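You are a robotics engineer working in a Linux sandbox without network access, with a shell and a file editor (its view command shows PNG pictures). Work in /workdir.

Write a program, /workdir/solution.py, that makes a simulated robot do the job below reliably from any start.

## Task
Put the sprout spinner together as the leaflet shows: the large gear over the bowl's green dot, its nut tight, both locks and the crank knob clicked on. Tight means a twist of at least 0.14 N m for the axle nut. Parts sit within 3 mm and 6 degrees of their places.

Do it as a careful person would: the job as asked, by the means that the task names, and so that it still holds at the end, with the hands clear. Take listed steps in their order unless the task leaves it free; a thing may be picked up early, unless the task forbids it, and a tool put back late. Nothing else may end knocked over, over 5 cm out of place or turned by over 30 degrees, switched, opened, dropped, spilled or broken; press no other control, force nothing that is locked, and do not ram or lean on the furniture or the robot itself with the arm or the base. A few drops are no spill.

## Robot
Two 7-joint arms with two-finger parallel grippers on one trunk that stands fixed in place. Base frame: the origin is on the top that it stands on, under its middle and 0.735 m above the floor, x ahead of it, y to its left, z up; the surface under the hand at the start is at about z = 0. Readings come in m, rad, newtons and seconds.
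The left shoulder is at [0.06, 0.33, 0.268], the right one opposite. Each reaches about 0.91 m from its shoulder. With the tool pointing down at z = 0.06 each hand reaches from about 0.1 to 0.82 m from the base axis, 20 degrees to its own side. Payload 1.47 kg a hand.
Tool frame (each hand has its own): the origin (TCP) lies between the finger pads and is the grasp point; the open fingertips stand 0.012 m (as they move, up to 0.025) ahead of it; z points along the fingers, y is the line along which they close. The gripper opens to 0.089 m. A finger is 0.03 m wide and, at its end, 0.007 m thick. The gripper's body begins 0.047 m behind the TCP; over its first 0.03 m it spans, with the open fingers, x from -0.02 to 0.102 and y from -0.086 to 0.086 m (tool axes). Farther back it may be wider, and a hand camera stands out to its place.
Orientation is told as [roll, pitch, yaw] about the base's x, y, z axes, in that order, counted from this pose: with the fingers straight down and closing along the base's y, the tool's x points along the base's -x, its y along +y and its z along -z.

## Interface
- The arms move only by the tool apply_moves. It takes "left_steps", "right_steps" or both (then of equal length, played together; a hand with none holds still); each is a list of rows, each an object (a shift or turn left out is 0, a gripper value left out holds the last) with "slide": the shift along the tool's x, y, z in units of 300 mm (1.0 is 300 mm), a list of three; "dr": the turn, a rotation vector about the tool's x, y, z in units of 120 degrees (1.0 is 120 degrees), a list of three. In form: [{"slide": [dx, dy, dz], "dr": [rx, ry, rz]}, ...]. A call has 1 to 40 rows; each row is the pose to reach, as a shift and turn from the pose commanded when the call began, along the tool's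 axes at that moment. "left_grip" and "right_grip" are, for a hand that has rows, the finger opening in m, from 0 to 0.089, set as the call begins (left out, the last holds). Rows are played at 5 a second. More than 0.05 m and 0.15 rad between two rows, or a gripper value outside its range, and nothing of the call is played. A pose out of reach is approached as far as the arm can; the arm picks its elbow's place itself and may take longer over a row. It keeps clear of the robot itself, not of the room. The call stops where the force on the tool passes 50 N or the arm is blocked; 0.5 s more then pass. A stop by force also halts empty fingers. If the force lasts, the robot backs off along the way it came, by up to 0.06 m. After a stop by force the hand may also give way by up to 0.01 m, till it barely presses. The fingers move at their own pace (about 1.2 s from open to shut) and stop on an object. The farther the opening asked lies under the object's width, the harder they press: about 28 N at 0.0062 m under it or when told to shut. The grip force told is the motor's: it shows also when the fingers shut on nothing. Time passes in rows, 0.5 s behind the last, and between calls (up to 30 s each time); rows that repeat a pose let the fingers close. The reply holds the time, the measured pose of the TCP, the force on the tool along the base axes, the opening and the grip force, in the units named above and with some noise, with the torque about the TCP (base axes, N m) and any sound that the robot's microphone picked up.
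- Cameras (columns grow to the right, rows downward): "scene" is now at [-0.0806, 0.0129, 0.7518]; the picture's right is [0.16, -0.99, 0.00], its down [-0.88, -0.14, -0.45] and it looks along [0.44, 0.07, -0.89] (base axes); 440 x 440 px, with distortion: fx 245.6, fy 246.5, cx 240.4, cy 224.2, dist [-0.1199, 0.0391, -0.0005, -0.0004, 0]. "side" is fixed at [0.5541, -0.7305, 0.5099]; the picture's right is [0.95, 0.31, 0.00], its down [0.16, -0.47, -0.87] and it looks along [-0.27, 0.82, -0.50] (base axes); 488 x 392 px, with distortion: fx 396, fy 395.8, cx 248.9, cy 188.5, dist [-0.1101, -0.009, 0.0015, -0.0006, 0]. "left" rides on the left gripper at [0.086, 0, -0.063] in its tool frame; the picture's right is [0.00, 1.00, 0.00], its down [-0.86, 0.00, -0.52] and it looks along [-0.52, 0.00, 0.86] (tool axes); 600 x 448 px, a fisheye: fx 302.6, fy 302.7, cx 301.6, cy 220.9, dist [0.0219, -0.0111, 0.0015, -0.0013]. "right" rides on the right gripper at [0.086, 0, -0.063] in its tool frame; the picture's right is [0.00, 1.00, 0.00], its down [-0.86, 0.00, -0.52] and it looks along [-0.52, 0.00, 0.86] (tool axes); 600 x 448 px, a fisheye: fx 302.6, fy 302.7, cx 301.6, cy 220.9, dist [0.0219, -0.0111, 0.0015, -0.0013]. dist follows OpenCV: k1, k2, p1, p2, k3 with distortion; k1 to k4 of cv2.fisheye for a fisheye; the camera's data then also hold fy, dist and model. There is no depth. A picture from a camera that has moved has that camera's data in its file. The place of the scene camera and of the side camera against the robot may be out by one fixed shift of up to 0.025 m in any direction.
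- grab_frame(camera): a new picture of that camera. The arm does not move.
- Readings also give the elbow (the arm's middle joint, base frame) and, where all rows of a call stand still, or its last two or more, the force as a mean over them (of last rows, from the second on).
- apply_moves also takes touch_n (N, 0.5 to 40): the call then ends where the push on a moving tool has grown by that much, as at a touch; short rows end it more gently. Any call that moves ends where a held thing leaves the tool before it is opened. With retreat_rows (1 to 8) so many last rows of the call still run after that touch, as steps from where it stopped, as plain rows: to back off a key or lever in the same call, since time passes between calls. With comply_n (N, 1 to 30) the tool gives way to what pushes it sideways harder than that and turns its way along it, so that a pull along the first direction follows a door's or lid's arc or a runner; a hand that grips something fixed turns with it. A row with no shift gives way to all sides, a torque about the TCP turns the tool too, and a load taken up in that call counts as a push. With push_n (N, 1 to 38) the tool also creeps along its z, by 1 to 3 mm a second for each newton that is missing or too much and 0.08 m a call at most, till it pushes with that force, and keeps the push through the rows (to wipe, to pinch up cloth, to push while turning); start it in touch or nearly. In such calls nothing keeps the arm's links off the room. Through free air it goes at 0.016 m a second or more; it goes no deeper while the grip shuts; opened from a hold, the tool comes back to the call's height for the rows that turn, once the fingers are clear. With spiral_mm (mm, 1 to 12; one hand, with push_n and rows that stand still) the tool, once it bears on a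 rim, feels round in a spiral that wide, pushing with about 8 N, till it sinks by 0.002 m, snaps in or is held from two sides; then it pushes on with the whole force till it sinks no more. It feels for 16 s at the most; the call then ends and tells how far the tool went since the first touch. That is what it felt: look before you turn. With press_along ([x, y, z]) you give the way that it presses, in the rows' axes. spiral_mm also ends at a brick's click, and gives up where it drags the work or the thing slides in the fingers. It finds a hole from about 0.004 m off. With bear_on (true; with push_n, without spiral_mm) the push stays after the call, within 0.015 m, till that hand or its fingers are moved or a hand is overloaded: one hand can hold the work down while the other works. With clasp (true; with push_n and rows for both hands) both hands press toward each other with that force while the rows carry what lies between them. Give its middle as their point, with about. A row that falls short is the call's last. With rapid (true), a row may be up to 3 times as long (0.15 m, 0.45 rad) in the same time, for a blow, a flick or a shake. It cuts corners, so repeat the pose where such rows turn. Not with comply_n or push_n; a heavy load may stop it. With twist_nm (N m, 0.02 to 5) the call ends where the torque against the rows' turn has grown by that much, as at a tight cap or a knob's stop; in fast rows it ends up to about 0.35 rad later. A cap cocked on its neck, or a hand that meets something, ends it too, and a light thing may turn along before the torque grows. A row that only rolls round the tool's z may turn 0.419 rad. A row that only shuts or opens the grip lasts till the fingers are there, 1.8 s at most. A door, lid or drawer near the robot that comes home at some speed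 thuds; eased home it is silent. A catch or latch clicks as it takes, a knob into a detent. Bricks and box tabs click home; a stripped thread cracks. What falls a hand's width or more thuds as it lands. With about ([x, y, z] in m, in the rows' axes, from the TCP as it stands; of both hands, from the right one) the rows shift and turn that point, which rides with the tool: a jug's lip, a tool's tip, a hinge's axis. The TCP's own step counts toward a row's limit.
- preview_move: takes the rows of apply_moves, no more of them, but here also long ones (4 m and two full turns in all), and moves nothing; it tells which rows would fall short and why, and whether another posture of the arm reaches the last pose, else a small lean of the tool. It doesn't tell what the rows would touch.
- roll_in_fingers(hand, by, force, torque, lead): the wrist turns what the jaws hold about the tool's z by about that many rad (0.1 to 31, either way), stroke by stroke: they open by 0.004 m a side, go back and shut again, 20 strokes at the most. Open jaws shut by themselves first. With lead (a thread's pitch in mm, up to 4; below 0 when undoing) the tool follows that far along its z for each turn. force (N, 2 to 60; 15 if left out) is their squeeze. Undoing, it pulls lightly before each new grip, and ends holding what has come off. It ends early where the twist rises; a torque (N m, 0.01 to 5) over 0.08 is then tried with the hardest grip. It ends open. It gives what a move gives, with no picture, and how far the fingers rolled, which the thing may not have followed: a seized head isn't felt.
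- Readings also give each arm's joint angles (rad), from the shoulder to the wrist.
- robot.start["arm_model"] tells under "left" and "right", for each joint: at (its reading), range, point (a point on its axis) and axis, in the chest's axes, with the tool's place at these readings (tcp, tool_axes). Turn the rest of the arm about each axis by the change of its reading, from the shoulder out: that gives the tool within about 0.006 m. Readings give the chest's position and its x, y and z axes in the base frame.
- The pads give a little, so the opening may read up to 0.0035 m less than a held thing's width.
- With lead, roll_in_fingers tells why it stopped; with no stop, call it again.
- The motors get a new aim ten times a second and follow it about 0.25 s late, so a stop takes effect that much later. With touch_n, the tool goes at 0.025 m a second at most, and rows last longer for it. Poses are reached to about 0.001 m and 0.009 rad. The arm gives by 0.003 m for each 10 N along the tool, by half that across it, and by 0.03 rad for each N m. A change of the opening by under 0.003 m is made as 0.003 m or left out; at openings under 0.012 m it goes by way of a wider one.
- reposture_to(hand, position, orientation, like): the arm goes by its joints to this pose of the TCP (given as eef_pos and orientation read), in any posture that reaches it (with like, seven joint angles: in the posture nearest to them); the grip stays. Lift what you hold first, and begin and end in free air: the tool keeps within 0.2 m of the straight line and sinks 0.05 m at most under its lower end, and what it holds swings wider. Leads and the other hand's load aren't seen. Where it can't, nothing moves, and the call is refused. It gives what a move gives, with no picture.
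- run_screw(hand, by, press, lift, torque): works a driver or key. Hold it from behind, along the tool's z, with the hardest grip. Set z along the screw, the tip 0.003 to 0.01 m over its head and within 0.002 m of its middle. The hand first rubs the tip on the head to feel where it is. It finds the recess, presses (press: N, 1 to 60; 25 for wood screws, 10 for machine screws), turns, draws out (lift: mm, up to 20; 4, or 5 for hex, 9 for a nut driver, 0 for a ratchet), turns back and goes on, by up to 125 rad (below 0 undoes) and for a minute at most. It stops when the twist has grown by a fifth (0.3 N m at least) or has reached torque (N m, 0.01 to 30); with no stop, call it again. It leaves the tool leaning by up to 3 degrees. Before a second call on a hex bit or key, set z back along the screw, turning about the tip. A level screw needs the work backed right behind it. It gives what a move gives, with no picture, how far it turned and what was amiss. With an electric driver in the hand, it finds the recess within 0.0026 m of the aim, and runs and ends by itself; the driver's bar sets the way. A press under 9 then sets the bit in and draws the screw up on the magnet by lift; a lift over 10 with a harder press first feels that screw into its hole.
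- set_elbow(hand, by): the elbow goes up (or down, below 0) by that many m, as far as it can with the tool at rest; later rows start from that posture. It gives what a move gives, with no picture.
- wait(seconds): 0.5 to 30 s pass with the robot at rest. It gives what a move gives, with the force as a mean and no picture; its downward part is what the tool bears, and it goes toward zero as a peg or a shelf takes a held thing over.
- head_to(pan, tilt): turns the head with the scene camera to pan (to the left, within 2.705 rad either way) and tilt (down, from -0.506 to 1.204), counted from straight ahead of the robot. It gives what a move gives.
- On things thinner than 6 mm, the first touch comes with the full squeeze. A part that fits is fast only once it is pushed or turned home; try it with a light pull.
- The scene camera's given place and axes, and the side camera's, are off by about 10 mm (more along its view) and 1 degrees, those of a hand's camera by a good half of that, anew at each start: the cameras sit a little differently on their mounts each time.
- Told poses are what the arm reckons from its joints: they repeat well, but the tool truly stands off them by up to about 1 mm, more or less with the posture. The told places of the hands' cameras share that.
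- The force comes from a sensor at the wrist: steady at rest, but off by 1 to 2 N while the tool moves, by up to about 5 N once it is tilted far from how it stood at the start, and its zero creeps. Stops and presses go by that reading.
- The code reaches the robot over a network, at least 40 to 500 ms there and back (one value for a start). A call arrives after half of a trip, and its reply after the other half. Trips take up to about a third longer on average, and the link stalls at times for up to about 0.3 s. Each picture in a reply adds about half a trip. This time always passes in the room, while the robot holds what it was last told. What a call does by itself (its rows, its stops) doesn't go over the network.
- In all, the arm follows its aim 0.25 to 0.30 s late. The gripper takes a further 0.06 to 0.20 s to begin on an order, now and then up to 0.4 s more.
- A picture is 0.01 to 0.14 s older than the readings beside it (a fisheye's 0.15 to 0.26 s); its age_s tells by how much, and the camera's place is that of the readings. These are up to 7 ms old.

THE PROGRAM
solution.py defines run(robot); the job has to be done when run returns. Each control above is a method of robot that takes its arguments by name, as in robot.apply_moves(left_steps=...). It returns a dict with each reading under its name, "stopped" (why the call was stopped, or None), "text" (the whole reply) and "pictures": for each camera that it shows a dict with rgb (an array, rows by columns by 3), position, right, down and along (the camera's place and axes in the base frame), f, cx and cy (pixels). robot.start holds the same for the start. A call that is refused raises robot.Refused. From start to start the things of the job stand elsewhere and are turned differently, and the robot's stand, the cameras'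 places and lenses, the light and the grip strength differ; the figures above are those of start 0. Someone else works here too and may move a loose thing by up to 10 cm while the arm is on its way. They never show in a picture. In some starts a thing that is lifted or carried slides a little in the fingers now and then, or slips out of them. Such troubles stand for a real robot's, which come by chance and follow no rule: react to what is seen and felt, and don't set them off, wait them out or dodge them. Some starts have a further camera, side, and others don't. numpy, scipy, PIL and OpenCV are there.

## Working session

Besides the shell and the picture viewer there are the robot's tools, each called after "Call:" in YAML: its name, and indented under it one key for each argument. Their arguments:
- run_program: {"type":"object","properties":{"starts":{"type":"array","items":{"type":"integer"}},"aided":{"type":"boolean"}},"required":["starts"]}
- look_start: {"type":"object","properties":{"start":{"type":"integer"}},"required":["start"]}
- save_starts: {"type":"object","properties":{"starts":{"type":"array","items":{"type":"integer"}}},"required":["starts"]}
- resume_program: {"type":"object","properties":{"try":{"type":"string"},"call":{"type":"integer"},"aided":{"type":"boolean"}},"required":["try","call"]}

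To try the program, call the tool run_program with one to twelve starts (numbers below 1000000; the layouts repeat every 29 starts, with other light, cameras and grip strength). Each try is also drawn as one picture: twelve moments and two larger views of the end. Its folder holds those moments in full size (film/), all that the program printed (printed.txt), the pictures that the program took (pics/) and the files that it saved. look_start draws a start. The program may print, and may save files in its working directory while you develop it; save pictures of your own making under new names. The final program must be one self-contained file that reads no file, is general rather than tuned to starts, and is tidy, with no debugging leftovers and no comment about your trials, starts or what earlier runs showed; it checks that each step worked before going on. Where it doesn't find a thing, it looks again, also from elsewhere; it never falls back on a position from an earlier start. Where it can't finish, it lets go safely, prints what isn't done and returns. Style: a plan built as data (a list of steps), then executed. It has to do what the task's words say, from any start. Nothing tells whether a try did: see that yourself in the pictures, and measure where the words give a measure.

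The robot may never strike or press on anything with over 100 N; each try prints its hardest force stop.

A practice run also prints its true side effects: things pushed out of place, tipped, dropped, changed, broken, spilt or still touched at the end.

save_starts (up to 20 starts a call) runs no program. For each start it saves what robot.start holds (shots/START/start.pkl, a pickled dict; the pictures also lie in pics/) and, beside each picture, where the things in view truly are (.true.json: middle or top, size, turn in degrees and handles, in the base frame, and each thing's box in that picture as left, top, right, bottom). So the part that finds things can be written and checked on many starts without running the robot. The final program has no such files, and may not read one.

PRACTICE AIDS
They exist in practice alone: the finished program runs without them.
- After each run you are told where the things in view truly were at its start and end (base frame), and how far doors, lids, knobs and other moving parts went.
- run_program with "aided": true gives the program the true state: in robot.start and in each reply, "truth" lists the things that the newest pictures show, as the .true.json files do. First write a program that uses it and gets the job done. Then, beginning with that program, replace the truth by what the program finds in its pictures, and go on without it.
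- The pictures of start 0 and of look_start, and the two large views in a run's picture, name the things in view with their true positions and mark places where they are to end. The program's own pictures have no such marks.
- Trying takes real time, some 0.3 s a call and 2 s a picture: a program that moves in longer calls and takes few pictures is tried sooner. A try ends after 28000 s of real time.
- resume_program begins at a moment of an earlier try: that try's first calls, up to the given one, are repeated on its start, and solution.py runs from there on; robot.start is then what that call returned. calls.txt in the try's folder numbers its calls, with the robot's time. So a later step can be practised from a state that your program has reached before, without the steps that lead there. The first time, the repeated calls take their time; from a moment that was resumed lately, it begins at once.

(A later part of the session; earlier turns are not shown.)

```bash
cd /workdir/dev; cat src/30_parts.py src/60_room.py
```

```text
# ---------------------------------------------------------------- the parts

@dataclass(frozen=True)
class Ring:
    """A level circular edge, in millimetres, notched to some `depth` if it has `teeth`."""
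    z: float
    r: float
    at: tuple = (0, 0)
    teeth: int = 0
    depth: float = 0

    @property
    def centre(self):
        return np.array([*self.at, self.z]) * MM

    def outline(self):
        """Points on the edge, and the stretch of edge that each stands for."""
        if self.teeth:
            angles = (np.arange(self.teeth)[:, None] + [-0.35, -0.25, -0.1, 0.1, 0.25, 0.35]).ravel() / self.teeth
            radii = self.r - self.depth * np.tile([1, 0.55, 0, 0, 0.55, 1], self.teeth)
        else:
            angles = np.linspace(0, 1, 4 * math.ceil(2 + 1.5 * math.sqrt(self.r)), endpoint=False)
            radii = np.full(len(angles), self.r)
        corners = self.centre + radii[:, None] * heading(2 * math.pi * angles) * MM
        stretches = np.roll(corners, -1, 0) - corners
        return corners + stretches / 2 * bool(self.teeth), stretches


@dataclass(frozen=True)
class Band:
    """The stretch of a part that the fingers close on, in millimetres."""
    z: tuple
    width: float
    at: tuple = (0, 0)


@dataclass(frozen=True, eq=False)
class Kind:
    """The shape of a part, upright as in the finished spinner, with the origin in the middle of its foot.

    `marks` are spots of another colour (x, y, z, radius) that tell which way the part is turned.
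    """
    name: str
    colour: str
    solids: tuple
    band: Band = None
    rings: tuple = ()
    metal: tuple = ()
    marks: tuple = ()
    eared: bool = False

    def skin(self):
        """Points on the part's edges, as balls without a size."""
        points = np.concatenate([s.rims[0].reshape(-1, 3) for s in self.solids + self.metal])
        return np.c_[points, np.zeros(len(points))]

    def height(self):
        return max(s.z[1] for s in self.solids) * MM

    def middle(self):
        return Z * self.height / 2

    def radius(self):
        return max(max(s.r) for s in self.solids) * MM

    def extent(self):
        return length(self.skin[:, :3] - self.middle).max()

    @property
    def small(self):
        return self.radius < 0.02

    @property
    def teeth(self):
        return max([ring.teeth for ring in self.rings], default=0)

    def distance(self, points):
        return np.min([s.distance(points) for s in self.solids + self.metal], 0)

    def shows(self, points, eye):
        """Which points on the part the part itself does not hide from the eye."""
        sight = points + np.array([2.5, 5, 9, 14, 22])[:, None, None] * MM * unit(eye - points)
        return np.all([solid.distance(sight) > -0.4 * MM for solid in self.solids], (0, 1))


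EARS = ((92, 0), (-92, 0))
AXLE = (0, -48)
CRANK = (25, 0)
GREEN_DOT = np.array([0, -72, 44]) * MM
BOWL_MOUTH = rod(85, 85.5, 73)

BOWL = Kind('bowl', 'white',
            (rod(0, 85.5, 64, 79, wall=5.3), *[rod(79.5, 85.5, 0.5, at=(x, 0), core=(12, 11)) for x in (-90, 90)]),
            rings=(Ring(85.5, 79), Ring(85.5, 73.7)),
            metal=tuple(rod(85.5, 103, 3.75, at=ear) for ear in EARS), eared=True)
BASKET = Kind('basket', 'green', (rod(0, 60, 56, 67, wall=4), rod(0, 4, 56), rod(0, 20, 8.8), rod(20, 26, 4.3)),
              Band((5, 20), 17.6), rings=(Ring(60, 67), Ring(60, 63.3), Ring(20, 9)))
DISC = Kind('drive disc', 'white', (rod(6, 10, 67), rod(0, 6, 60), rod(10, 20, 7.5)),
            Band((22, 46), 9.4), rings=(Ring(9.8, 67), Ring(45.8, 4.7)), metal=(rod(20, 46, 4.6),))
LID = Kind('lid', 'blue',
           (rod(0, 2.4, 79), rod(2.4, 4, 79, 77.6), rod(4, 29, 1, at=(0, 33), core=(24, 5)),
            *[rod(0, 4, 11, at=ear) for ear in EARS], rod(0, 4, 0.5, core=(88, 8.5))),
           Band((6, 29), 12, at=(0, 33)), rings=(Ring(4, 5.5), *[Ring(4, 4.7, ear) for ear in EARS]),
           metal=(rod(4, 17.5, 5, at=AXLE), rod(17.5, 29, 3.4, at=AXLE)), marks=((*AXLE, 19, 4.5),), eared=True)
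LOCK = Kind('lock', 'red', (rod(0, 18, 9), rod(18, 20, 9, 7.3)),
            Band((0, 18), 18), rings=(Ring(18, 9), Ring(20, 7.3), Ring(0, 9), Ring(0, 4.5)))
SMALL_GEAR = Kind('small gear', 'yellow', (rod(0, 8, 14.5), rod(8, 19, 9.4)), Band((8, 19), 18.8),
                  rings=(Ring(19, 9.4), Ring(19, 4.5), Ring(0, 5), *[Ring(z, 15, teeth=10, depth=5.4) for z in (0, 8)]))
LARGE_GEAR = Kind('large gear', 'orange', (rod(0, 8, 37), rod(8, 14, 11)), Band((0, 8), 74.4),
                  rings=(Ring(14, 11), Ring(14, 5), Ring(0, 5.5), *[Ring(z, 37.3, teeth=28, depth=5.2) for z in (0, 8)]),
                  metal=(rod(8, 21, 3, at=CRANK),), marks=((*CRANK, 10, 2.8), (*CRANK, 21, 3)))
NUT = Kind('nut', 'white', (rod(12, 24.3, 12.3), rod(24.3, 26, 12.3, 11), rod(0, 12, 6.75)),
           Band((12, 24.3), 24.8), rings=(Ring(24.3, 12.3), Ring(12, 12.3), Ring(0, 6.75), Ring(0, 3.6)))
KNOB = Kind('knob', 'black', (rod(0, 10, 6.75), rod(10, 28, 6.75, 9.3), rod(28, 39, 9.3, 9.5), rod(39, 44, 9.5, 6.5)),
            Band((25, 40), 19))
PARTS = (BOWL, BASKET, LID, LARGE_GEAR, DISC, SMALL_GEAR, LOCK, LOCK, NUT, KNOB)


@dataclass(eq=False)
class Thing:
    kind: Kind
    pose: np.ndarray

    @property
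    def middle(self):
        return carry(self.pose, self.kind.middle)

    @property
    def box(self):
        points = carry(self.pose, self.kind.skin[:, :3])
        return points.min(0), points.max(0)

    @property
    def bottom(self):
        return self.box[0][2]
# ---------------------------------------------------------------- the room

CELL = 0.01
CORNER = np.array([-0.5, -1.2, 0])
GROUND = np.moveaxis(np.indices((140, 240, 1))[..., 0], 0, -1) * CELL + CORNER
WORK_STRIP = GROUND[(abs(GROUND[..., 0] - 0.3) < 0.2) & (abs(GROUND[..., 1]) < 0.7)]
ROBOT_HALF_WIDTH = 0.465
TALLEST = 0.29
FAR = 0.08

FLANGE = Kind('flange', 'white', (rod(0, 14, 67),))
POLE = Kind('pole', 'black', (rod(0, 130, 50), rod(50, 130, 1, core=(110, 28)), rod(130, 800, 35, 120, at=(-20, 0))))
POLE_BALLS = np.array([(0, 0, z, 50) for z in range(10, 400, 40)] + [(x, 0, 90, 48) for x in (-90, -45, 45, 90)]) * MM


def cell_of(points):
    return (points - CORNER) / CELL


def bare_ground(view, things):
    """For each cell of the ground, whether the view has it in sight, and whether it shows table or a known thing."""
    known = sum(view.silhouette(thing.kind.solids + thing.kind.metal, thing.pose, 6) for thing in things) > 0
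    uv = view.project(GROUND)
    seen = sample(view.seen, uv) > 0.99
    return seen, seen & (sample(np.maximum(view.colour('bare'), known), uv) > 0.4)


def main_patches(mask):
    patches, _ = ndimage.label(mask)
    sizes = np.bincount(patches.ravel())
    return mask & (sizes > 0.2 * sizes[1:].max(initial=0))[patches]


class Room:
    """What stands on and round the table besides the known things, carved out along the lines of sight to bare table.

    Walls are taken to rise wherever the table ends, less a `margin`.
    """

    def __init__(self, views, things, margin):
        seen, bare = zip(*(bare_ground(view, things) for view in views))
        table = ndimage.binary_opening(ndimage.binary_closing(2 * np.sum(bare, 0) > np.sum(seen, 0)), iterations=2)
        self.table = main_patches(table & (GROUND[..., 0] > 0.05))
        if not self.table.any():
            raise Trouble('the table is not in view')
        raised = ndimage.binary_opening(~self.table & (GROUND[..., 0] > 0.14), np.ones((5, 5)))
        heights = TALLEST * ndimage.binary_dilation(raised, mask=~self.table, iterations=3)
        for view, mask in zip(views, bare):
            landings = (mask & self.table).astype(np.float32)
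            for z in np.arange(0.02, min(TALLEST, view.eye[2] - 0.05), 0.02):
                landing = view.eye + (GROUND + z * Z - view.eye) * view.eye[2] / (view.eye[2] - z)
                heights = np.where(sample(landings, cell_of(landing)[..., 1::-1]) > 0.99, np.minimum(heights, z), heights)
        self.heights = np.where(self.within_walls(margin), ndimage.grey_closing(ndimage.grey_opening(heights, 2), 3), 1.0)
        levels = np.arange(0, TALLEST + 0.2, CELL)
        self.field = (ndimage.distance_transform_edt(self.heights[..., None] <= levels) - 0.5) * CELL

    def within_walls(self, margin):
        x, y = GROUND[..., 0], GROUND[..., 1]
        hull = cv2.fillConvexPoly(np.zeros(x.shape, np.uint8), cv2.convexHull(np.int32(np.argwhere(self.table)[:, ::-1])), 1)
        hull[x[:, 0] < 0.35] = hull[abs(x[:, 0] - 0.25) < 0.1].any(0)
        return (cv2.erode(hull, disk(margin / CELL)) > 0) | (abs(y) < ROBOT_HALF_WIDTH) & (x < 0.5)

    def distance(self, points):
        return ndimage.map_coordinates(self.field, np.moveaxis(cell_of(points), -1, 0), order=1, mode='nearest')
```

```bash
cd /workdir/dev; cat src/70_motion.py
```

```text
# ---------------------------------------------------------------- moving the arms

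ROW_STEP, ROW_SWING = 0.04, 0.11
GOOD_CLEARANCE, LEAST_CLEARANCE = 0.025, 0.01


def apart(a, b):
    """The least distance between two sets of balls."""
    between = length(a[..., :, None, :3] - b[..., None, :, :3]) - a[..., :, None, 3] - b[..., None, :, 3]
    return between.min((-1, -2))


def tightness(clearance, least, good):
    """A cost from 0 at a good clearance to 1 at the least that will do, and infinite below that."""
    return np.where(clearance < least, np.inf, ramp(clearance, good, least))


def screened(options, *tests):
    """The sum of the costs that the tests give, each test seeing only the options that are still possible."""
    cost = np.zeros(len(options))
    for test in tests:
        possible = np.isfinite(cost)
        if possible.any():
            cost[possible] += test(options[possible])
    return cost


def joint_path(stops):
    return np.concatenate([np.linspace(a, b, math.ceil(abs(b - a).max() / 0.04), endpoint=False)
                           for a, b in zip(stops, stops[1:])] + [stops[-1:]])


class Link:
    """The robot's controls, its latest readings and the number of clicks it has heard."""

    def __init__(self, robot):
        self.robot, self.reading, self.clicks = robot, robot.start, 0

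    def call(self, control, **arguments):
        try:
            reply = getattr(self.robot, control)(**arguments)
        except self.robot.Refused as refusal:
            raise Trouble(f'{control} was refused: {refusal}') from refusal
        if control != 'grab_frame':
            self.reading = reply
            self.clicks += bool(re.search(r'heard:.*(snap|click)', reply['text']))
        return reply


class Arm:
    """One arm with its gripper and camera. `load` is the thing it holds and `hold` that thing's pose in the tool."""

    def __init__(self, name, link):
        start = link.reading
        self.name, self.link = name, link
        self.chain = Chain(start['arm_model'][name], start['chest position'], start['chest axes'])
        self.base = self.chain.shoulder * [1, 1, 0]
        self.camera = Camera()
        self.lens = inverse(self.tool) @ told_frame(start['pictures'][name])
        self.load = self.hold = None
        self.force_at_rest = 0.0

    def read(self, what):
        return np.array(self.link.reading[f'{self.name}_{what}'])

    @property
    def q(self):
        return self.read('joint angles')

    @property
    def gap(self):
        return float(np.clip(self.read('finger_gap'), 0, WIDEST))

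    @property
    def tool(self):
        return pose(Rotation.from_euler('xyz', self.read('orientation')).as_matrix() @ FINGERS_DOWN, self.read('eef_pos'))

    def hand(self):
        """Balls that fill the hand and what it holds, in the tool frame."""
        held = [moved_balls(self.hold, self.load.kind.skin[::3])] if self.load else []
        return np.concatenate([hand_balls(self.gap)] + held)

    def bulk(self, q):
        """A few balls that fill the whole arm and what it holds."""
        held = [[*carry(self.hold, self.load.kind.middle), self.load.kind.extent]] if self.load else []
        return np.concatenate([*self.chain.balls(q), moved_balls(self.chain.forward(q), np.array([*HAND_BULK, *held]))], -2)

    def command(self, control, **arguments):
        reply = self.link.call(control, **arguments)
        if self.load:
            thing, thing.pose = self.load, self.tool @ self.hold
            if self.gap < thing.kind.band.width * MM - 5 * MM:
                self.load = None
                raise Trouble(f'the {thing.kind.name} slipped out of the fingers')
        return reply

    def play(self, poses, grip=None, **options):
        """Takes the tool through the poses, a row for each."""
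        if grip is not None:
            options[f'{self.name}_grip'] = float(grip)
        ways = [untwist(inverse(self.tool) @ T).round(6) for T in poses]
        rows = [{'slide': (way[:3] / 0.3).tolist(), 'dr': (way[3:] / (120 * DEG)).tolist()} for way in ways]
        return self.command('apply_moves', **{f'{self.name}_steps': rows}, **options)

    def go(self, target, step=ROW_STEP, swing=ROW_SWING, rest=1, **options):
        """Moves the tool in a straight line. The elbow drifts meanwhile, so this is for short ways."""
        return self.play(line(self.tool, target, step, swing) + [target] * rest, **options)

    def settle(self, target):
        """Takes up what the tool is still off a pose, and notes the force reading in free air."""
        for _ in range(2):
            if self.miss(target) > 0.6 * MM:
                self.go(target)
        self.force_at_rest = self.read('contact_force')[2]

    def feel_to(self, target, step, force):
        """Moves straight to a pose in rows of a given length, and tells whether a touch ended the move."""
        poses = line(self.tool, target, step, 0.02) + [target]
        return any(self.play(poses[i:i + 40], touch_n=force)['stopped'] for i in range(0, len(poses), 40))

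    def press(self, force, poses=None, **options):
        """Pushes downward with a force, on the spot or while going through some poses."""
        return self.play(poses or [self.tool] * 6, push_n=float(np.clip(force + self.force_at_rest, 1, 38)),
                         press_along=(-self.tool[2, :3]).tolist(), **options)

    def swing_to(self, q, target):
        """Moves the joints evenly to a posture, in legs along which the tool stays near the straight line."""
        tcp = place_of(self.chain.forward(np.linspace(self.q, q, 9)))
        if length(tcp - np.linspace(tcp[0], tcp[-1], 9)).max() > 0.12 or min(tcp[[0, -1], 2]) - tcp[:, 2].min() > 0.03:
            halfway = (self.q + q) / 2
            self.swing_to(halfway, self.chain.forward(halfway))
            return self.swing_to(q, target)
        orientation = Rotation.from_matrix(target[:3, :3] @ FINGERS_DOWN).as_euler('xyz')
        reply = self.command('reposture_to', hand=self.name, position=place_of(target).tolist(),
                             orientation=orientation.tolist(), like=q.tolist())
        if reply['stopped'] or self.miss(target) > 8 * MM:
            raise Trouble(f'the {self.name} arm was stopped on its way: {reply["stopped"]}')

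    def follow(self, stops, target=None):
        for q in stops[1:-1]:
            if abs(q - self.q).max() > 0.1:
                self.swing_to(q, self.chain.forward(q))
        self.swing_to(stops[-1], self.chain.forward(stops[-1]) if target is None else target)

    def miss(self, target):
        """How far the tool stands off a pose, a turn counting by what it does 0.05 m away."""
        way = untwist(inverse(self.tool) @ target)
        return length(way[:3]) + 0.05 * length(way[3:])

    def set_fingers(self, gap):
        return self.play([self.tool], grip=gap)

    def facing(self, target, distance, azimuth, pitch):
        """The tool poses that put the target in the middle of the hand camera's picture."""
        R = turn(Z, azimuth) @ turn(Y, pitch) @ FINGERS_DOWN
        return pose(R, target - R @ carry(self.lens, distance * Z)).reshape(-1, 4, 4)

    def raised(self, q, height):
        tool = self.chain.forward(q)
        above = q if tool[2, 3] >= height else self.chain.posture(shift(Z * (height - tool[2, 3])) @ tool)
        return above if above is not None and abs(above - q).max() < 1.5 else None

    def resting(self, azimuth, radius, height, like):
        """A posture with the fingers down and the last joint as in `like`."""
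        q = self.chain.posture(pose(turn(Z, math.pi) @ FINGERS_DOWN, self.base + radius * X + height * Z))
        return np.r_[q[0] + azimuth * self.chain.axis[0, 2], q[1:6], like[6]]

    def routes(self, goal):
        """Lists of postures that lead to the goal, the plainest first."""
        start, middle = self.q, (self.q + goal) / 2
        ends = [angle_about(Z, X, place_of(self.chain.forward(q)) - self.base) for q in (start, goal)]
        detours = [[]] + [[self.resting(np.mean(ends), *via, middle)] for via in ((0.42, 0.3), (0.32, 0.36))]
        detours += [[self.resting(azimuth, *via, q) for azimuth, q in zip(ends, (start, goal))]
                    for via in ((0.42, 0.3), (0.55, 0.33), (0.3, 0.3))]
        for detour in detours:
            for leave, arrive in ((0, 0), (0.18, 0), (0, 0.18), (0.18, 0.18), (0.25, 0.25), (0.33, 0.33)):
                stops = [start, self.raised(start, leave), *detour, self.raised(goal, arrive), goal]
                if all(q is not None for q in stops):
                    yield stops


class Workspace:
    """Both arms and all that they must keep clear of."""

    def __init__(self, robot):
        self.link = Link(robot)
        self.arms = [Arm(name, self.link) for name in ('left', 'right')]
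        self.fixtures = [Thing(POLE, pose())] + [Thing(FLANGE, shift(arm.base)) for arm in self.arms]
        self.columns = np.concatenate([arm.chain.column for arm in self.arms])
        self.boards, self.parts, self.room = [], [], None
        self.mounted, self.overview, self.setbacks, self.empty_places = [], [], [], []
        self.start_balls = self.robot_balls()

    @property
    def loose(self):
        return [thing for thing in self.parts if thing not in self.mounted]

    def mounted_part(self, kind):
        return next(thing for thing in self.mounted if thing.kind is kind)

    def other(self, arm):
        return self.arms[arm is self.arms[0]]

    def robot_balls(self):
        return np.concatenate([self.columns, POLE_BALLS] + [group for arm in self.arms for group in (
            [[*arm.base, 0.06]], *arm.chain.balls(arm.q), moved_balls(arm.tool, hand_balls(arm.gap)))])

    def clearance(self, balls, ignore=(), far=FAR):
        """How far sets of balls stay from the table and all that stands on it, up to `far`."""
        points, radii = balls[..., :3].reshape(-1, 3), balls[..., 3].ravel()
        distance, reach = np.minimum(points[:, 2], self.room.distance(points)), radii.max() + far
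        low, high = points.min(0) - reach, points.max(0) + reach
        for thing in self.fixtures + self.boards + self.parts:
            lowest, highest = thing.box
            if thing not in ignore and (lowest < high).all() and (highest > low).all():
                near = np.flatnonzero(points[:, 2] - radii < highest[2] + far)
                near = near[length(points[near] - np.clip(points[near], lowest, highest)) < radii[near] + far]
                distance[near] = np.minimum(distance[near], thing.kind.distance(carry(inverse(thing.pose), points[near])))
        return np.minimum((distance - radii).reshape(balls.shape[:-1]).min(-1), far)

    def arm_clearance(self, arm, q):
        """How far an arm stays from the room, from both columns and from itself."""
        inner, outer = arm.chain.balls(q)
        hand = moved_balls(arm.chain.forward(q), hand_balls(arm.gap)[::2])
        other = self.other(arm).chain
        shoulder = np.r_[other.column, [[*other.shoulder, 0.08]]]
        return np.min([self.clearance(outer, [arm.load]), apart(outer, shoulder), apart(hand, shoulder),
                       apart(hand, arm.chain.column), apart(hand, inner)], 0)

    def posture_clearance(self, arm, q):
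        hand = moved_balls(arm.chain.forward(q), arm.hand())
        return np.minimum(self.clearance(hand, [arm.load]), self.arm_clearance(arm, q))

    def route_clearance(self, arm, stops, avoid=None):
        """The least clearance along a route, leaving aside the stretches that just lead out of a tight end."""
        path = joint_path(stops)
        clearance = self.posture_clearance(arm, path)
        if avoid is not None:
            clearance = np.minimum(clearance, apart(arm.bulk(path), avoid))
        tcp = place_of(arm.chain.forward(path))
        eased = np.min([clearance[end] - 2 * MM + 0.15 * length(tcp - tcp[end]) for end in (0, -1)], 0)
        return clearance[clearance < eased].min(initial=FAR)

    def free_routes(self, arm, goal, avoid=None):
        """The routes with good clearance, and then those with just enough."""
        tight = []
        for stops in arm.routes(goal):
            clearance = self.route_clearance(arm, stops, avoid)
            if clearance > GOOD_CLEARANCE:
                yield stops
            elif clearance > LEAST_CLEARANCE:
                tight.append((-clearance, len(tight), stops))
        yield from (stops for _, _, stops in sorted(tight))

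    def make_way(self, idle, swept):
        """Parks the idle arm where the working one, sweeping through these balls, will not come."""
        if apart(idle.bulk(idle.q), swept) > 0.04:
            return True
        working, side = self.other(idle), np.sign(idle.base[1])
        spots = np.array([idle.resting(side * azimuth * DEG, radius, height, idle.q) for azimuth in range(-30, 110, 15)
                          for radius, height in ((0.3, 0.36), (0.42, 0.36), (0.3, 0.55))])
        room = apart(idle.bulk(spots), swept)
        merit = np.minimum(room, 0.2) - 0.04 * abs(spots - idle.q).max(1)
        good = np.flatnonzero((room > 0.025) & (self.posture_clearance(idle, spots) > GOOD_CLEARANCE))
        for q in spots[good[np.argsort(-merit[good])][:4]]:
            for stops in self.free_routes(idle, q, working.bulk(working.q)):
                idle.follow(stops)
                return True
        return False

    def travel(self, arm, target, then=()):
        """Takes an arm to a tool pose, with room to go on to the poses `then`. A pose that it fails at is remembered."""
        self.setbacks.append((arm, target))
        goal, *onward = arm.chain.postures(np.array([target, *then]))
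        if not np.isfinite([goal, *onward]).all():
            raise Trouble(f'the {arm.name} arm does not reach there')
        for stops in itertools.islice(self.free_routes(arm, goal), 4):
            swept = arm.bulk(np.array([*joint_path(stops)[::3], goal, *onward])).reshape(-1, 4)
            if self.make_way(self.other(arm), swept):
                arm.follow(stops, target)
                self.setbacks.pop()
                return
        raise Trouble(f'the {arm.name} arm has no free way')

    def misgivings(self, arm, tools):
        """A cost for tool poses that resemble those at which the arm has failed."""
        cost = np.zeros(len(tools))
        for _, failed in filter(lambda setback: setback[0] is arm, self.setbacks):
            cost += 3 * np.exp(-(length(place_of(tools - failed)) / 0.1) ** 2 - ((tools - failed)[:, :3, :3] ** 2).sum((1, 2)))
        return cost

    def effort(self, arm, tools):
        """A cost for bringing the arm to each of these tool poses; infinite where it cannot be there."""
        def posture_cost(q):
            return 0.25 * abs(q - arm.q).max(1) + 2 * tightness(self.posture_clearance(arm, q), 1.5 * LEAST_CLEARANCE, 0.04)

        return screened(arm.chain.postures(tools), arm.chain.strain, posture_cost)

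    def reach_best(self, options, then=lambda tool: []):
        """Takes an arm to the cheapest that it can get to of some tool poses, given as (arm, poses, costs)."""
        choices = [(arm, tools, costs + self.effort(arm, tools)) for arm, tools, costs in options]
        for _ in range(4):
            ranked = [(arm, tools, costs + self.misgivings(arm, tools)) for arm, tools, costs in choices]
            arm, tools, costs = min(ranked, key=lambda choice: choice[2].min())
            if np.isfinite(costs.min()):
                with contextlib.suppress(Trouble):
                    self.travel(arm, tools[costs.argmin()], then(tools[costs.argmin()]))
                    return arm
        raise Trouble('no arm gets to where it is needed')

    def snap(self, arm):
        picture = self.link.call('grab_frame', camera=arm.name)['pictures'][arm.name]
        return View(picture, arm.camera, self.robot_balls())
```

```bash
cd /workdir/dev; cat src/75_grips.py src/80_looking.py
```

```text
# ---------------------------------------------------------------- planning grips

BACK_OFF, LIFT = 0.065, 0.05
RELAY_COST = 4.0


def shut(kind):
    return kind.band.width * MM


def ajar(kind):
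    return min(shut(kind) + 12 * MM, WIDEST)


def leaning_grips(kind, lean):
    """The best grips with the tool at one lean to the part's axis, for several heights of the fingertips above what
    the part stands or lies on. Each is a tool pose in the part's frame and a cost for how poorly it holds."""
    contact = np.linspace([*kind.band.at, kind.band.z[0]], [*kind.band.at, kind.band.z[1]], 41) * MM
    tip, R = fingertip(shut(kind)), turn(Y, lean) @ FINGERS_DOWN
    aside, depth = np.array(list(itertools.product(np.arange(-14, 14.1), np.arange(0, 12, 0.5)))).T * MM
    tools = pose(R, contact[20] - apply(R, aside[:, None] * X + (tip - depth)[:, None] * Z))
    x, _, z = np.moveaxis(carry(inverse(tools), contact), -1, 0)
    inset = np.min([PAD_HALF_WIDTH - abs(x), tip - z, z - tip + PAD_LENGTH], 0)
    held = ramp(inset, 0, 5 * MM).mean(1) * length(contact[-1] - contact[0])
    cost = np.where(held > 1.2 * MM, 7 * MM / (held + 1e-9), np.inf) + 25 * abs(aside)
    way_in = np.concatenate([finger_balls(ajar(kind)) - [0, 0, back, 0] for back in np.linspace(0, BACK_OFF, 9)])
    for balls, least, good in ((finger_balls(shut(kind)), -1, -0.9), (way_in, 1, 2.5), (np.array(BODY) * MM, 8, 15)):
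        cost += tightness((kind.distance(carry(tools, balls[:, :3])) - balls[:, 3]).min(1), least * MM, good * MM)
    corners = carry(tools, np.array([[side * PAD_HALF_WIDTH, 0, tip] for side in (-1, 1)]))
    standing = (corners[..., 2] if math.cos(lean) > 0 else kind.height - corners[..., 2]).min(1)
    lying = kind.radius - (corners[..., 0] * np.sign(R[0, 2])).max(1)
    choices = [np.where((standing > a * MM) & (lying > b * MM), cost, np.inf)
               for a in (-np.inf, 1.6, 2.6, 4.5) for b in (-np.inf, 1.6, 3)]
    return [(tools[i], cost[i]) for i in sorted({choice.argmin() for choice in choices if np.isfinite(choice.min())})]


@functools.cache
def grips(kind):
    leans = np.arange(-180, 180, 15) if kind.small else np.arange(-52.5, 53, 7.5)
    tools, costs = map(np.array, zip(*(grip for lean in leans for grip in leaning_grips(kind, lean * DEG))))
    if kind.eared:
        return np.concatenate([tools, about(np.r_[kind.band.at, 0] * MM, spin(Z, math.pi)) @ tools]), np.tile(costs, 2)
    return tools, costs


def alike(kind, T):
    """The poses of a part that are as good as this one for taking hold of it."""
    if kind is LARGE_GEAR:
        return T @ spin(Z, circle(kind.teeth))
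    return T[None] if kind.eared else squared(T) @ spin(Z, circle(24))


def hand_cost(space, thing, tools):
    """A cost for how little room a hand has to shut on a thing at these tool poses, and to come and go."""
    fingers = np.concatenate([finger_balls(shut(thing.kind)), finger_balls(ajar(thing.kind))])
    way_in = np.concatenate([finger_balls(ajar(thing.kind))[::2] - [0, 0, back, 0] for back in (0.012, 0.03, BACK_OFF)])
    body = np.concatenate([np.array(BODY) * MM - [0, 0, back, 0] for back in (0, BACK_OFF)])

    def over_table(poses):
        balls = np.concatenate([finger_balls(ajar(thing.kind)), body[:len(BODY)]])
        return np.where((poses[:, 2, :3] @ balls[:, :3].T + poses[:, 2, 3:] > balls[:, 3]).all(1), 0, np.inf)

    def room_for(balls, least, good):
        return lambda poses: tightness(space.clearance(moved_balls(poses, balls), [thing], good), least, good)

    return screened(tools, over_table, room_for(body, 8 * MM, 22 * MM), room_for(fingers, MM, 3 * MM),
                    room_for(way_in, 2 * MM, 6 * MM))


def arm_cost(space, arm, tools, detours):
    """A cost for how hard it is for an arm to be at these tool poses, and to go from there to each of their detours."""
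    def posture_cost(q):
        return arm.chain.strain(q) + 2 * tightness(space.arm_clearance(arm, q), 1.5 * LEAST_CLEARANCE, 0.04)

    q = arm.chain.postures(tools)
    cost = screened(q, arm.chain.strain, lambda q: posture_cost(q) - arm.chain.strain(q))
    for detour in detours:
        possible = np.isfinite(cost)
        if possible.any():
            there = arm.chain.postures(detour(tools[possible]))
            jump = np.where(abs(there - q[possible]).max(1) < 1.2, 0, np.inf)
            cost[possible] += jump + 0.3 * screened(there, arm.chain.strain, posture_cost)
    return cost + space.misgivings(arm, backed(tools))


def backed(tools):
    return tools @ shift(-BACK_OFF * Z)


@dataclass
class Site:
    """A pose in which a part is to be taken or put down.

    `lift` is how far straight above it the part is carried, `sweep` how far it is turned to and fro there, and
    `upright` whether the tool has to be along the part's axis.
    """
    pose: np.ndarray
    lift: float = LIFT
    sweep: float = 0.0
    upright: bool = False

    def costs(self, space, thing, arms, tools):
        """For each of the arms, a cost for holding the thing here at each of these tool poses."""
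        turns = [about(place_of(self.pose), spin(Z, side * self.sweep)) for side in (-1, 1) if self.sweep]

        def along_axis(poses):
            off = length(carry(inverse(poses), place_of(self.pose) + np.outer([0, 0.04], Z))[..., :2]).max(1)
            return np.where(off < 3 * MM, 0, np.inf) if self.upright else 0.6 * np.arccos(np.clip(-poses[:, 2, 2], -1, 1))

        hand = screened(tools, along_axis, *[lambda poses, motion=motion: hand_cost(space, thing, motion @ poses) / (1 + len(turns))
                                            for motion in [pose(), *turns]])
        detours = [backed] + [motion.__matmul__ for motion in [shift(self.lift * Z), *turns]]
        costs, possible = np.tile(hand, (len(arms), 1)), np.isfinite(hand)
        for arm, cost in zip(arms, costs):
            cost[possible] += arm_cost(space, arm, tools[possible], detours) if possible.any() else 0
        return costs

    def table(self, space, thing):
        """For each arm and each of the part's grips, the least cost here and the tool pose that has it."""
        tools = alike(thing.kind, self.pose)[:, None] @ grips(thing.kind)[0]
        costs = self.costs(space, thing, space.arms, tools.reshape(-1, 4, 4)).reshape(2, *tools.shape[:2])
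        return costs.min(1), tools[costs.argmin(1), np.arange(tools.shape[1])]


def free_spots(space, thing):
    """Level places with room for a thing and the hand round it: one near the thing, and one that both arms reach well."""
    places = GROUND[(abs(GROUND[..., 0] - 0.32) < 0.14) & (abs(GROUND[..., 1]) < 0.6)]
    places = places[abs(board_distance(space.boards, places)) > thing.kind.extent + 0.012]
    others = [thing, *space.boards]
    balls = np.c_[places + 0.04 * Z, np.zeros(len(places))][:, None]
    room = np.minimum(space.room.distance(places + 0.02 * Z), [min(
        length((place - other.middle)[:2]) - other.kind.extent for other in space.parts + space.fixtures[1:]
        if other not in others) for place in places]) - thing.kind.extent
    reach = np.array([abs(length(places - arm.base) - 0.38) for arm in space.arms])
    spots = []
    for remoteness in (reach.min(0) + 0.5 * length(places - thing.middle), reach.max(0)):
        cost = 0.25 * tightness(room, 0.015, 0.08) + remoteness
        if np.isfinite(cost.min(initial=np.inf)):
            spots.append(places[cost.argmin()])
    return [spot + ground_at(space.boards, spot) * Z for spot in spots]


def resting_sites(space, thing):
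    """Ways to put a thing down for a new grip."""
    kind = thing.kind
    attitudes = [turn(Z, yaw) for yaw in circle(8 if kind.eared else 1) if kind is not KNOB]
    attitudes += [attitude(math.pi / 2, azimuth) for azimuth in circle(8) if kind.small]
    return [Site(resting_pose(kind, R, spot * [1, 1, 0], spot[2])) for spot in free_spots(space, thing) for R in attitudes]


def next_move(space, thing, seat):
    """The first move of the cheapest way to the seat: the arm, its tool pose on the thing, and the site to take it to."""
    hold_cost = grips(thing.kind)[1]
    (here, tools), there = Site(thing.pose).table(space, thing), seat.table(space, thing)[0]
    sites, onward = [seat], [there]
    if (here + hold_cost + there).min() > RELAY_COST + (hold_cost + there).min() + 2:
        rests = resting_sites(space, thing)
        tables = np.array([site.table(space, thing)[0] for site in rests]).reshape(-1, *there.shape)
        to_go = (tables + hold_cost + there).min((1, 2)) + RELAY_COST
        between = (tables[:, None] + hold_cost + tables).min((2, 3)) + RELAY_COST
        to_go = np.minimum(to_go, (between + to_go).min(1, initial=np.inf))
        sites, onward = sites + rests, onward + list(tables + to_go[:, None, None])
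    total = here + hold_cost + np.array(onward)
    if not np.isfinite(total.min()):
        raise Trouble(f'no grip on the {thing.kind.name} leads to its seat')
    site, arm, grip = np.unravel_index(total.argmin(), total.shape)
    return space.arms[arm], tools[arm, grip], sites[site]
# ---------------------------------------------------------------- looking

TABLE_LOW, TABLE_HIGH = np.array([0.02, -1.05]), np.array([0.66, 1.05])
SURE, PLAUSIBLE = 0.42, 0.27
STRAIGHT_DOWN = 0.54
SEARCH_RADIUS = 0.13


def from_above(directions):
    return 2 * ramp(directions[:, 2], 0.99, 0.8) + 3 * ramp(directions[:, 2], 0.8, 0.5)


def from_aside(views, point, elevation=52 * DEG):
    """A cost for directions of view that prefers a slant and a new side."""
    def cost(directions):
        nearest = np.max([directions @ unit(view.eye - point) for view in views], 0)
        return 3 * abs(np.arcsin(directions[:, 2]) - elevation) + 6 * ramp(nearest, math.cos(40 * DEG), math.cos(15 * DEG))
    return cost


def from_near(direction):
    return lambda directions: 8 * (1 - directions @ unit(direction))


def look_at(space, point, distance, preference, thing=None):
    """A picture of a point from whichever free hand gets one most easily, with a `preference` for where from."""
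    options = []
    for arm, farther in itertools.product([arm for arm in space.arms if not arm.load], (0, 0.05, 0.11)):
        tools = arm.facing(point, distance + farther, circle(18)[:, None], STRAIGHT_DOWN + 0.27 * np.arange(-3, 3))
        directions = unit(place_of(tools @ arm.lens) - point)
        sight = point + directions[:, None] * np.linspace(0.03, distance, 12)[:, None]
        sight = np.concatenate([sight, np.zeros(sight.shape[:-1] + (1,))], -1)
        free = np.minimum(space.clearance(sight, [thing]), apart(sight, space.columns))
        options.append((arm, tools, preference(directions) + 15 * farther + 3 * ramp(free, 0.012, 0)))
    return space.snap(space.reach_best(options))


def view_of(space, thing, view):
    """The view less all that may hide the thing: parts mounted after it, and others that are nearer to the camera."""
    below = space.mounted[:space.mounted.index(thing) + 1] if thing in space.mounted else [thing]
    hiders = [other for other in space.parts if other not in below and (
        other in space.mounted and thing in space.mounted or length(other.middle - view.eye) < length(thing.middle - view.eye))]
    bowl = next((other for other in below if other.kind is BOWL), None)
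    return view.without(hiders, bowl if bowl is not thing and thing.middle[2] < BOWL.height + 0.01 else None)


def look_twice(space, thing):
    """A picture of a thing from above and one from aside."""
    distance = 0.15 + 0.6 * thing.kind.radius
    views = [look_at(space, thing.middle, distance, from_above, thing)]
    return views + [look_at(space, thing.middle, distance, from_aside(views, thing.middle), thing)]


def photograph_table(space):
    """Overlapping pictures of the whole table, taken from the hands."""
    span, views = GROUND[space.room.table][:, 1], []
    for aside in (0.42, 0.2, 0, -0.2, -0.42):
        point = np.array([0.33, (span.min() + span.max()) / 2 + aside, 0])
        azimuths = (np.arange(-40, 41, 20) + np.array([[0], [180]])).reshape(-1, 1) * DEG
        options = [(arm, arm.facing(point, 0.44, azimuths, np.array([0.4, STRAIGHT_DOWN])), 0) for arm in space.arms]
        with contextlib.suppress(Trouble):
            views.append(space.snap(space.reach_best(options)))
            views[-1].learn_cast(WORK_STRIP)
    if len(views) < 3:
        raise Trouble('the hands get too few pictures of the table')
    return views


def nearest_views(views, point):
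    return sorted(views, key=lambda view: length(view.eye - point) + 1 - view.sees(point + 0.03 * heading(circle(8))).mean())


def take_stock(space, kinds, known):
    """Rough poses of loose parts in the pictures of the whole table, leaving out those that do not show."""
    things = []
    for kind in kinds:
        views = [view.without(known + things) for view in space.overview]
        candidates = [(likeness * ramp(space.room.distance(place[None])[0], -0.012, 0.025) if kind.small else likeness, place)
                      for likeness, place in sightings(kind, views, TABLE_LOW, TABLE_HIGH)[:12]]
        candidates = [(likeness * 0.2 ** sum(length((place - empty)[:2]) < 0.03 for empty in space.empty_places), place)
                      for likeness, place in candidates]
        candidates.sort(key=lambda candidate: -candidate[0])
        fits = [(likeness, recognise(kind, place, nearest_views(views, place)[:1], space.boards))
                for likeness, place in candidates[:4] if likeness > 0.3 * candidates[0][0]]
        if fits:
            things.append(Thing(kind, max(fits, key=lambda pair: pair[0] * pair[1].quality ** 0.7)[1].pose))
    return things


def chart_table(space):
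    """Lists the boards and the loose parts anew from the pictures of the whole table, and charts what else stands there."""
    wanted = list(PARTS)
    for thing in space.mounted:
        wanted.remove(thing.kind)
    space.boards = find_boards(space.overview, TABLE_LOW, TABLE_HIGH)
    space.parts = space.mounted + take_stock(space, [kind for kind in wanted if not kind.small], space.mounted)
    space.room = Room(space.overview, space.parts + space.boards, 0.01)
    space.parts += take_stock(space, [kind for kind in wanted if kind.small], space.parts)


def first_look(space):
    """Charts the room from the pictures at the start, and then the table from the hands."""
    cameras = {arm.name: arm.camera for arm in space.arms}
    views = [View(picture, cameras.get(name) or Camera(), space.start_balls)
             for name, picture in space.link.robot.start['pictures'].items()]
    for view in views:
        view.learn_cast(WORK_STRIP)
    space.room = Room(views, [], 0.04)
    for arm in space.arms:
        arm.set_fingers(WIDEST)
    space.overview = photograph_table(space)
    chart_table(space)


def calibrate(space, arm, bowl):
    """Learns how a hand's camera sits on its mount, from pictures of the bowl taken while the hand turns above it."""
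    out = (bowl.middle - arm.base) * [1, 1, 0]
    place = arm.base + unit(out) * np.clip(length(out), 0.3, 0.6) + 0.215 * Z
    azimuths = angle_about(Z, X, -out) + np.array([-2.3, -0.77, 0.77, 2.3]) * np.sign(arm.q[6] or 1)
    stops = [pose(turn(Z, azimuth + np.array([0, -0.2, 0.2])) @ FINGERS_DOWN, place) for azimuth in azimuths]
    views = []
    for tools in stops + [arm.facing(place_of(bowl.pose) + BOWL.height * Z, 0.17, circle(12), STRAIGHT_DOWN)]:
        with contextlib.suppress(Trouble):
            views.append(space.snap(space.reach_best([(arm, tools, 0)])))
    far = [view for view in space.overview if view.camera is arm.camera]
    for group, reaches in ((views, (16, 12, 8, 6, 5)), (views + far, (3, 2, 2, 1.5))):
        bowl.pose = fit(BOWL, bowl.pose, group, slack(8, 0, 0, 5), reaches, camera=arm.camera).pose
        for view in views + far:
            view.mask_robot()
    if sum(fit(BOWL, bowl.pose, [view], slack(0.1), (2,)).quality > PLAUSIBLE for view in views) < max(3, len(views) - 1):
        raise Trouble(f'the {arm.name} camera does not show the bowl where it was')


def calibrate_cameras(space):
    for arm in space.arms:
        calibrate(space, arm, next_part(space, BOWL))
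    chart_table(space)


def next_part(space, kind, near=np.zeros(3)):
    things = [thing for thing in space.loose if thing.kind is kind]
    if not things:
        raise Lost(f'the {kind.name} is not in sight')
    return min(things, key=lambda thing: length(thing.middle - near))


def best_nearby(space, thing, views):
    """The best fit of a loose part where it was last seen or, failing a sure one there, anywhere near."""
    kind, middle = thing.kind, thing.middle
    if thing.bottom > 3 * BOARD_TOP or space.mounted and length((middle - space.mounted[0].middle)[:2]) < BOWL.radius:
        return refine(kind, thing.pose, [view_of(space, thing, view) for view in views], slack(3, 4, 8, 10))
    views = [view.without([other for other in space.parts if other is not thing and (
        other.kind is kind or length(other.middle - view.eye) < length(middle - view.eye))]) for view in views]
    places = [place for _, place in sightings(kind, views, middle - SEARCH_RADIUS, middle + SEARCH_RADIUS,
                                              middle[2] + 3 * MM if kind.height < 0.05 else None)[:3]]
    places.sort(key=lambda place: length(place - middle))
    if not places or length((places[0] - middle)[:2]) > 5 * MM:
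        places.insert(0, middle)
    fits = []
    for place in places:
        fits.append(recognise(kind, place, views, space.boards))
        if fits[-1].quality > SURE:
            break
    return max(fits, key=lambda found: found.quality)


def check_neighbours(space, thing, views):
    """Brings the poses of the loose parts round a thing up to date."""
    for other in space.loose:
        if other is not thing and length(other.middle - thing.middle) < 0.2:
            showing = [view for view in views if view_of(space, other, view).sees(other.middle)[0]]
            if showing and max(coverage(other.kind, other.pose, view) for view in showing) < 0.3:
                found = best_nearby(space, other, showing)
                if found.quality > SURE:
                    other.pose = found.pose


def locate(space, thing):
    """Sets a loose part's pose from close pictures."""
    kind, distance = thing.kind, 0.15 + 0.6 * thing.kind.radius
    for wider in (0, 0.1, 0):
        views = [look_at(space, thing.middle, distance + wider, from_above, thing)]
        found = best_nearby(space, thing, views)
        if found.quality > PLAUSIBLE:
            thing.pose = found.pose
        views.append(look_at(space, thing.middle, distance, from_aside(views, thing.middle), thing))
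        found = best_nearby(space, thing, views)
        if found.quality > PLAUSIBLE:
            thing.pose = found.pose
            if min(fit(kind, thing.pose, [view_of(space, thing, view)], slack(0.1), (2,)).quality for view in views) > 0.15:
                check_neighbours(space, thing, views)
                return find_open_end(space, thing, views) if kind is LOCK else None
    space.empty_places.append(thing.middle)
    raise Lost(f'the {kind.name} is not where it was seen')


def find_open_end(space, thing, views):
    """Turns a lock's pose end for end if its bore shows at the top, looking along it if neither end shows."""
    for _ in range(3):
        evidence = hole_evidence(thing.kind, thing.pose, [view_of(space, thing, view) for view in views])
        if abs(evidence) > 0.4:
            thing.pose = thing.pose @ about(thing.kind.middle, spin(X, math.pi * (evidence < 0)))
            return
        axis, fresh = axis_of(thing.pose), from_aside(views, thing.middle, 40 * DEG)
        views.append(look_at(space, thing.middle, 0.15, lambda d: fresh(d) + 8 * (1 - abs(d @ axis)), thing))
    raise Trouble(f'the ends of the {thing.kind.name} cannot be told apart')


def find_green_dot(space):
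    """Finds the bowl, with its pose turned so that the green dot is where GREEN_DOT says."""
    bowl = next_part(space, BOWL)
    locate(space, bowl)
    for T in sorted([bowl.pose, bowl.pose @ spin(Z, math.pi)], key=lambda T: carry(T, GREEN_DOT)[0]) * 2:
        spot, outward = carry(T, GREEN_DOT), -T[:3, 1]
        view = look_at(space, spot, 0.18, from_near(outward + Z), bowl).without([t for t in space.parts if t is not bowl and (
            dot(t.middle - spot, outward) > 0)])
        patch = view.project(carry(T, GREEN_DOT + np.array(list(itertools.product((-4, 0, 4), [0], (-4, 0, 4)))) * MM))
        if (sample(view.colour('green') * view.seen, patch) > 0.5).mean() > 0.4:
            bowl.pose, space.mounted = T, [bowl]
            return
    raise Trouble('the green dot does not show on either side of the bowl')
```

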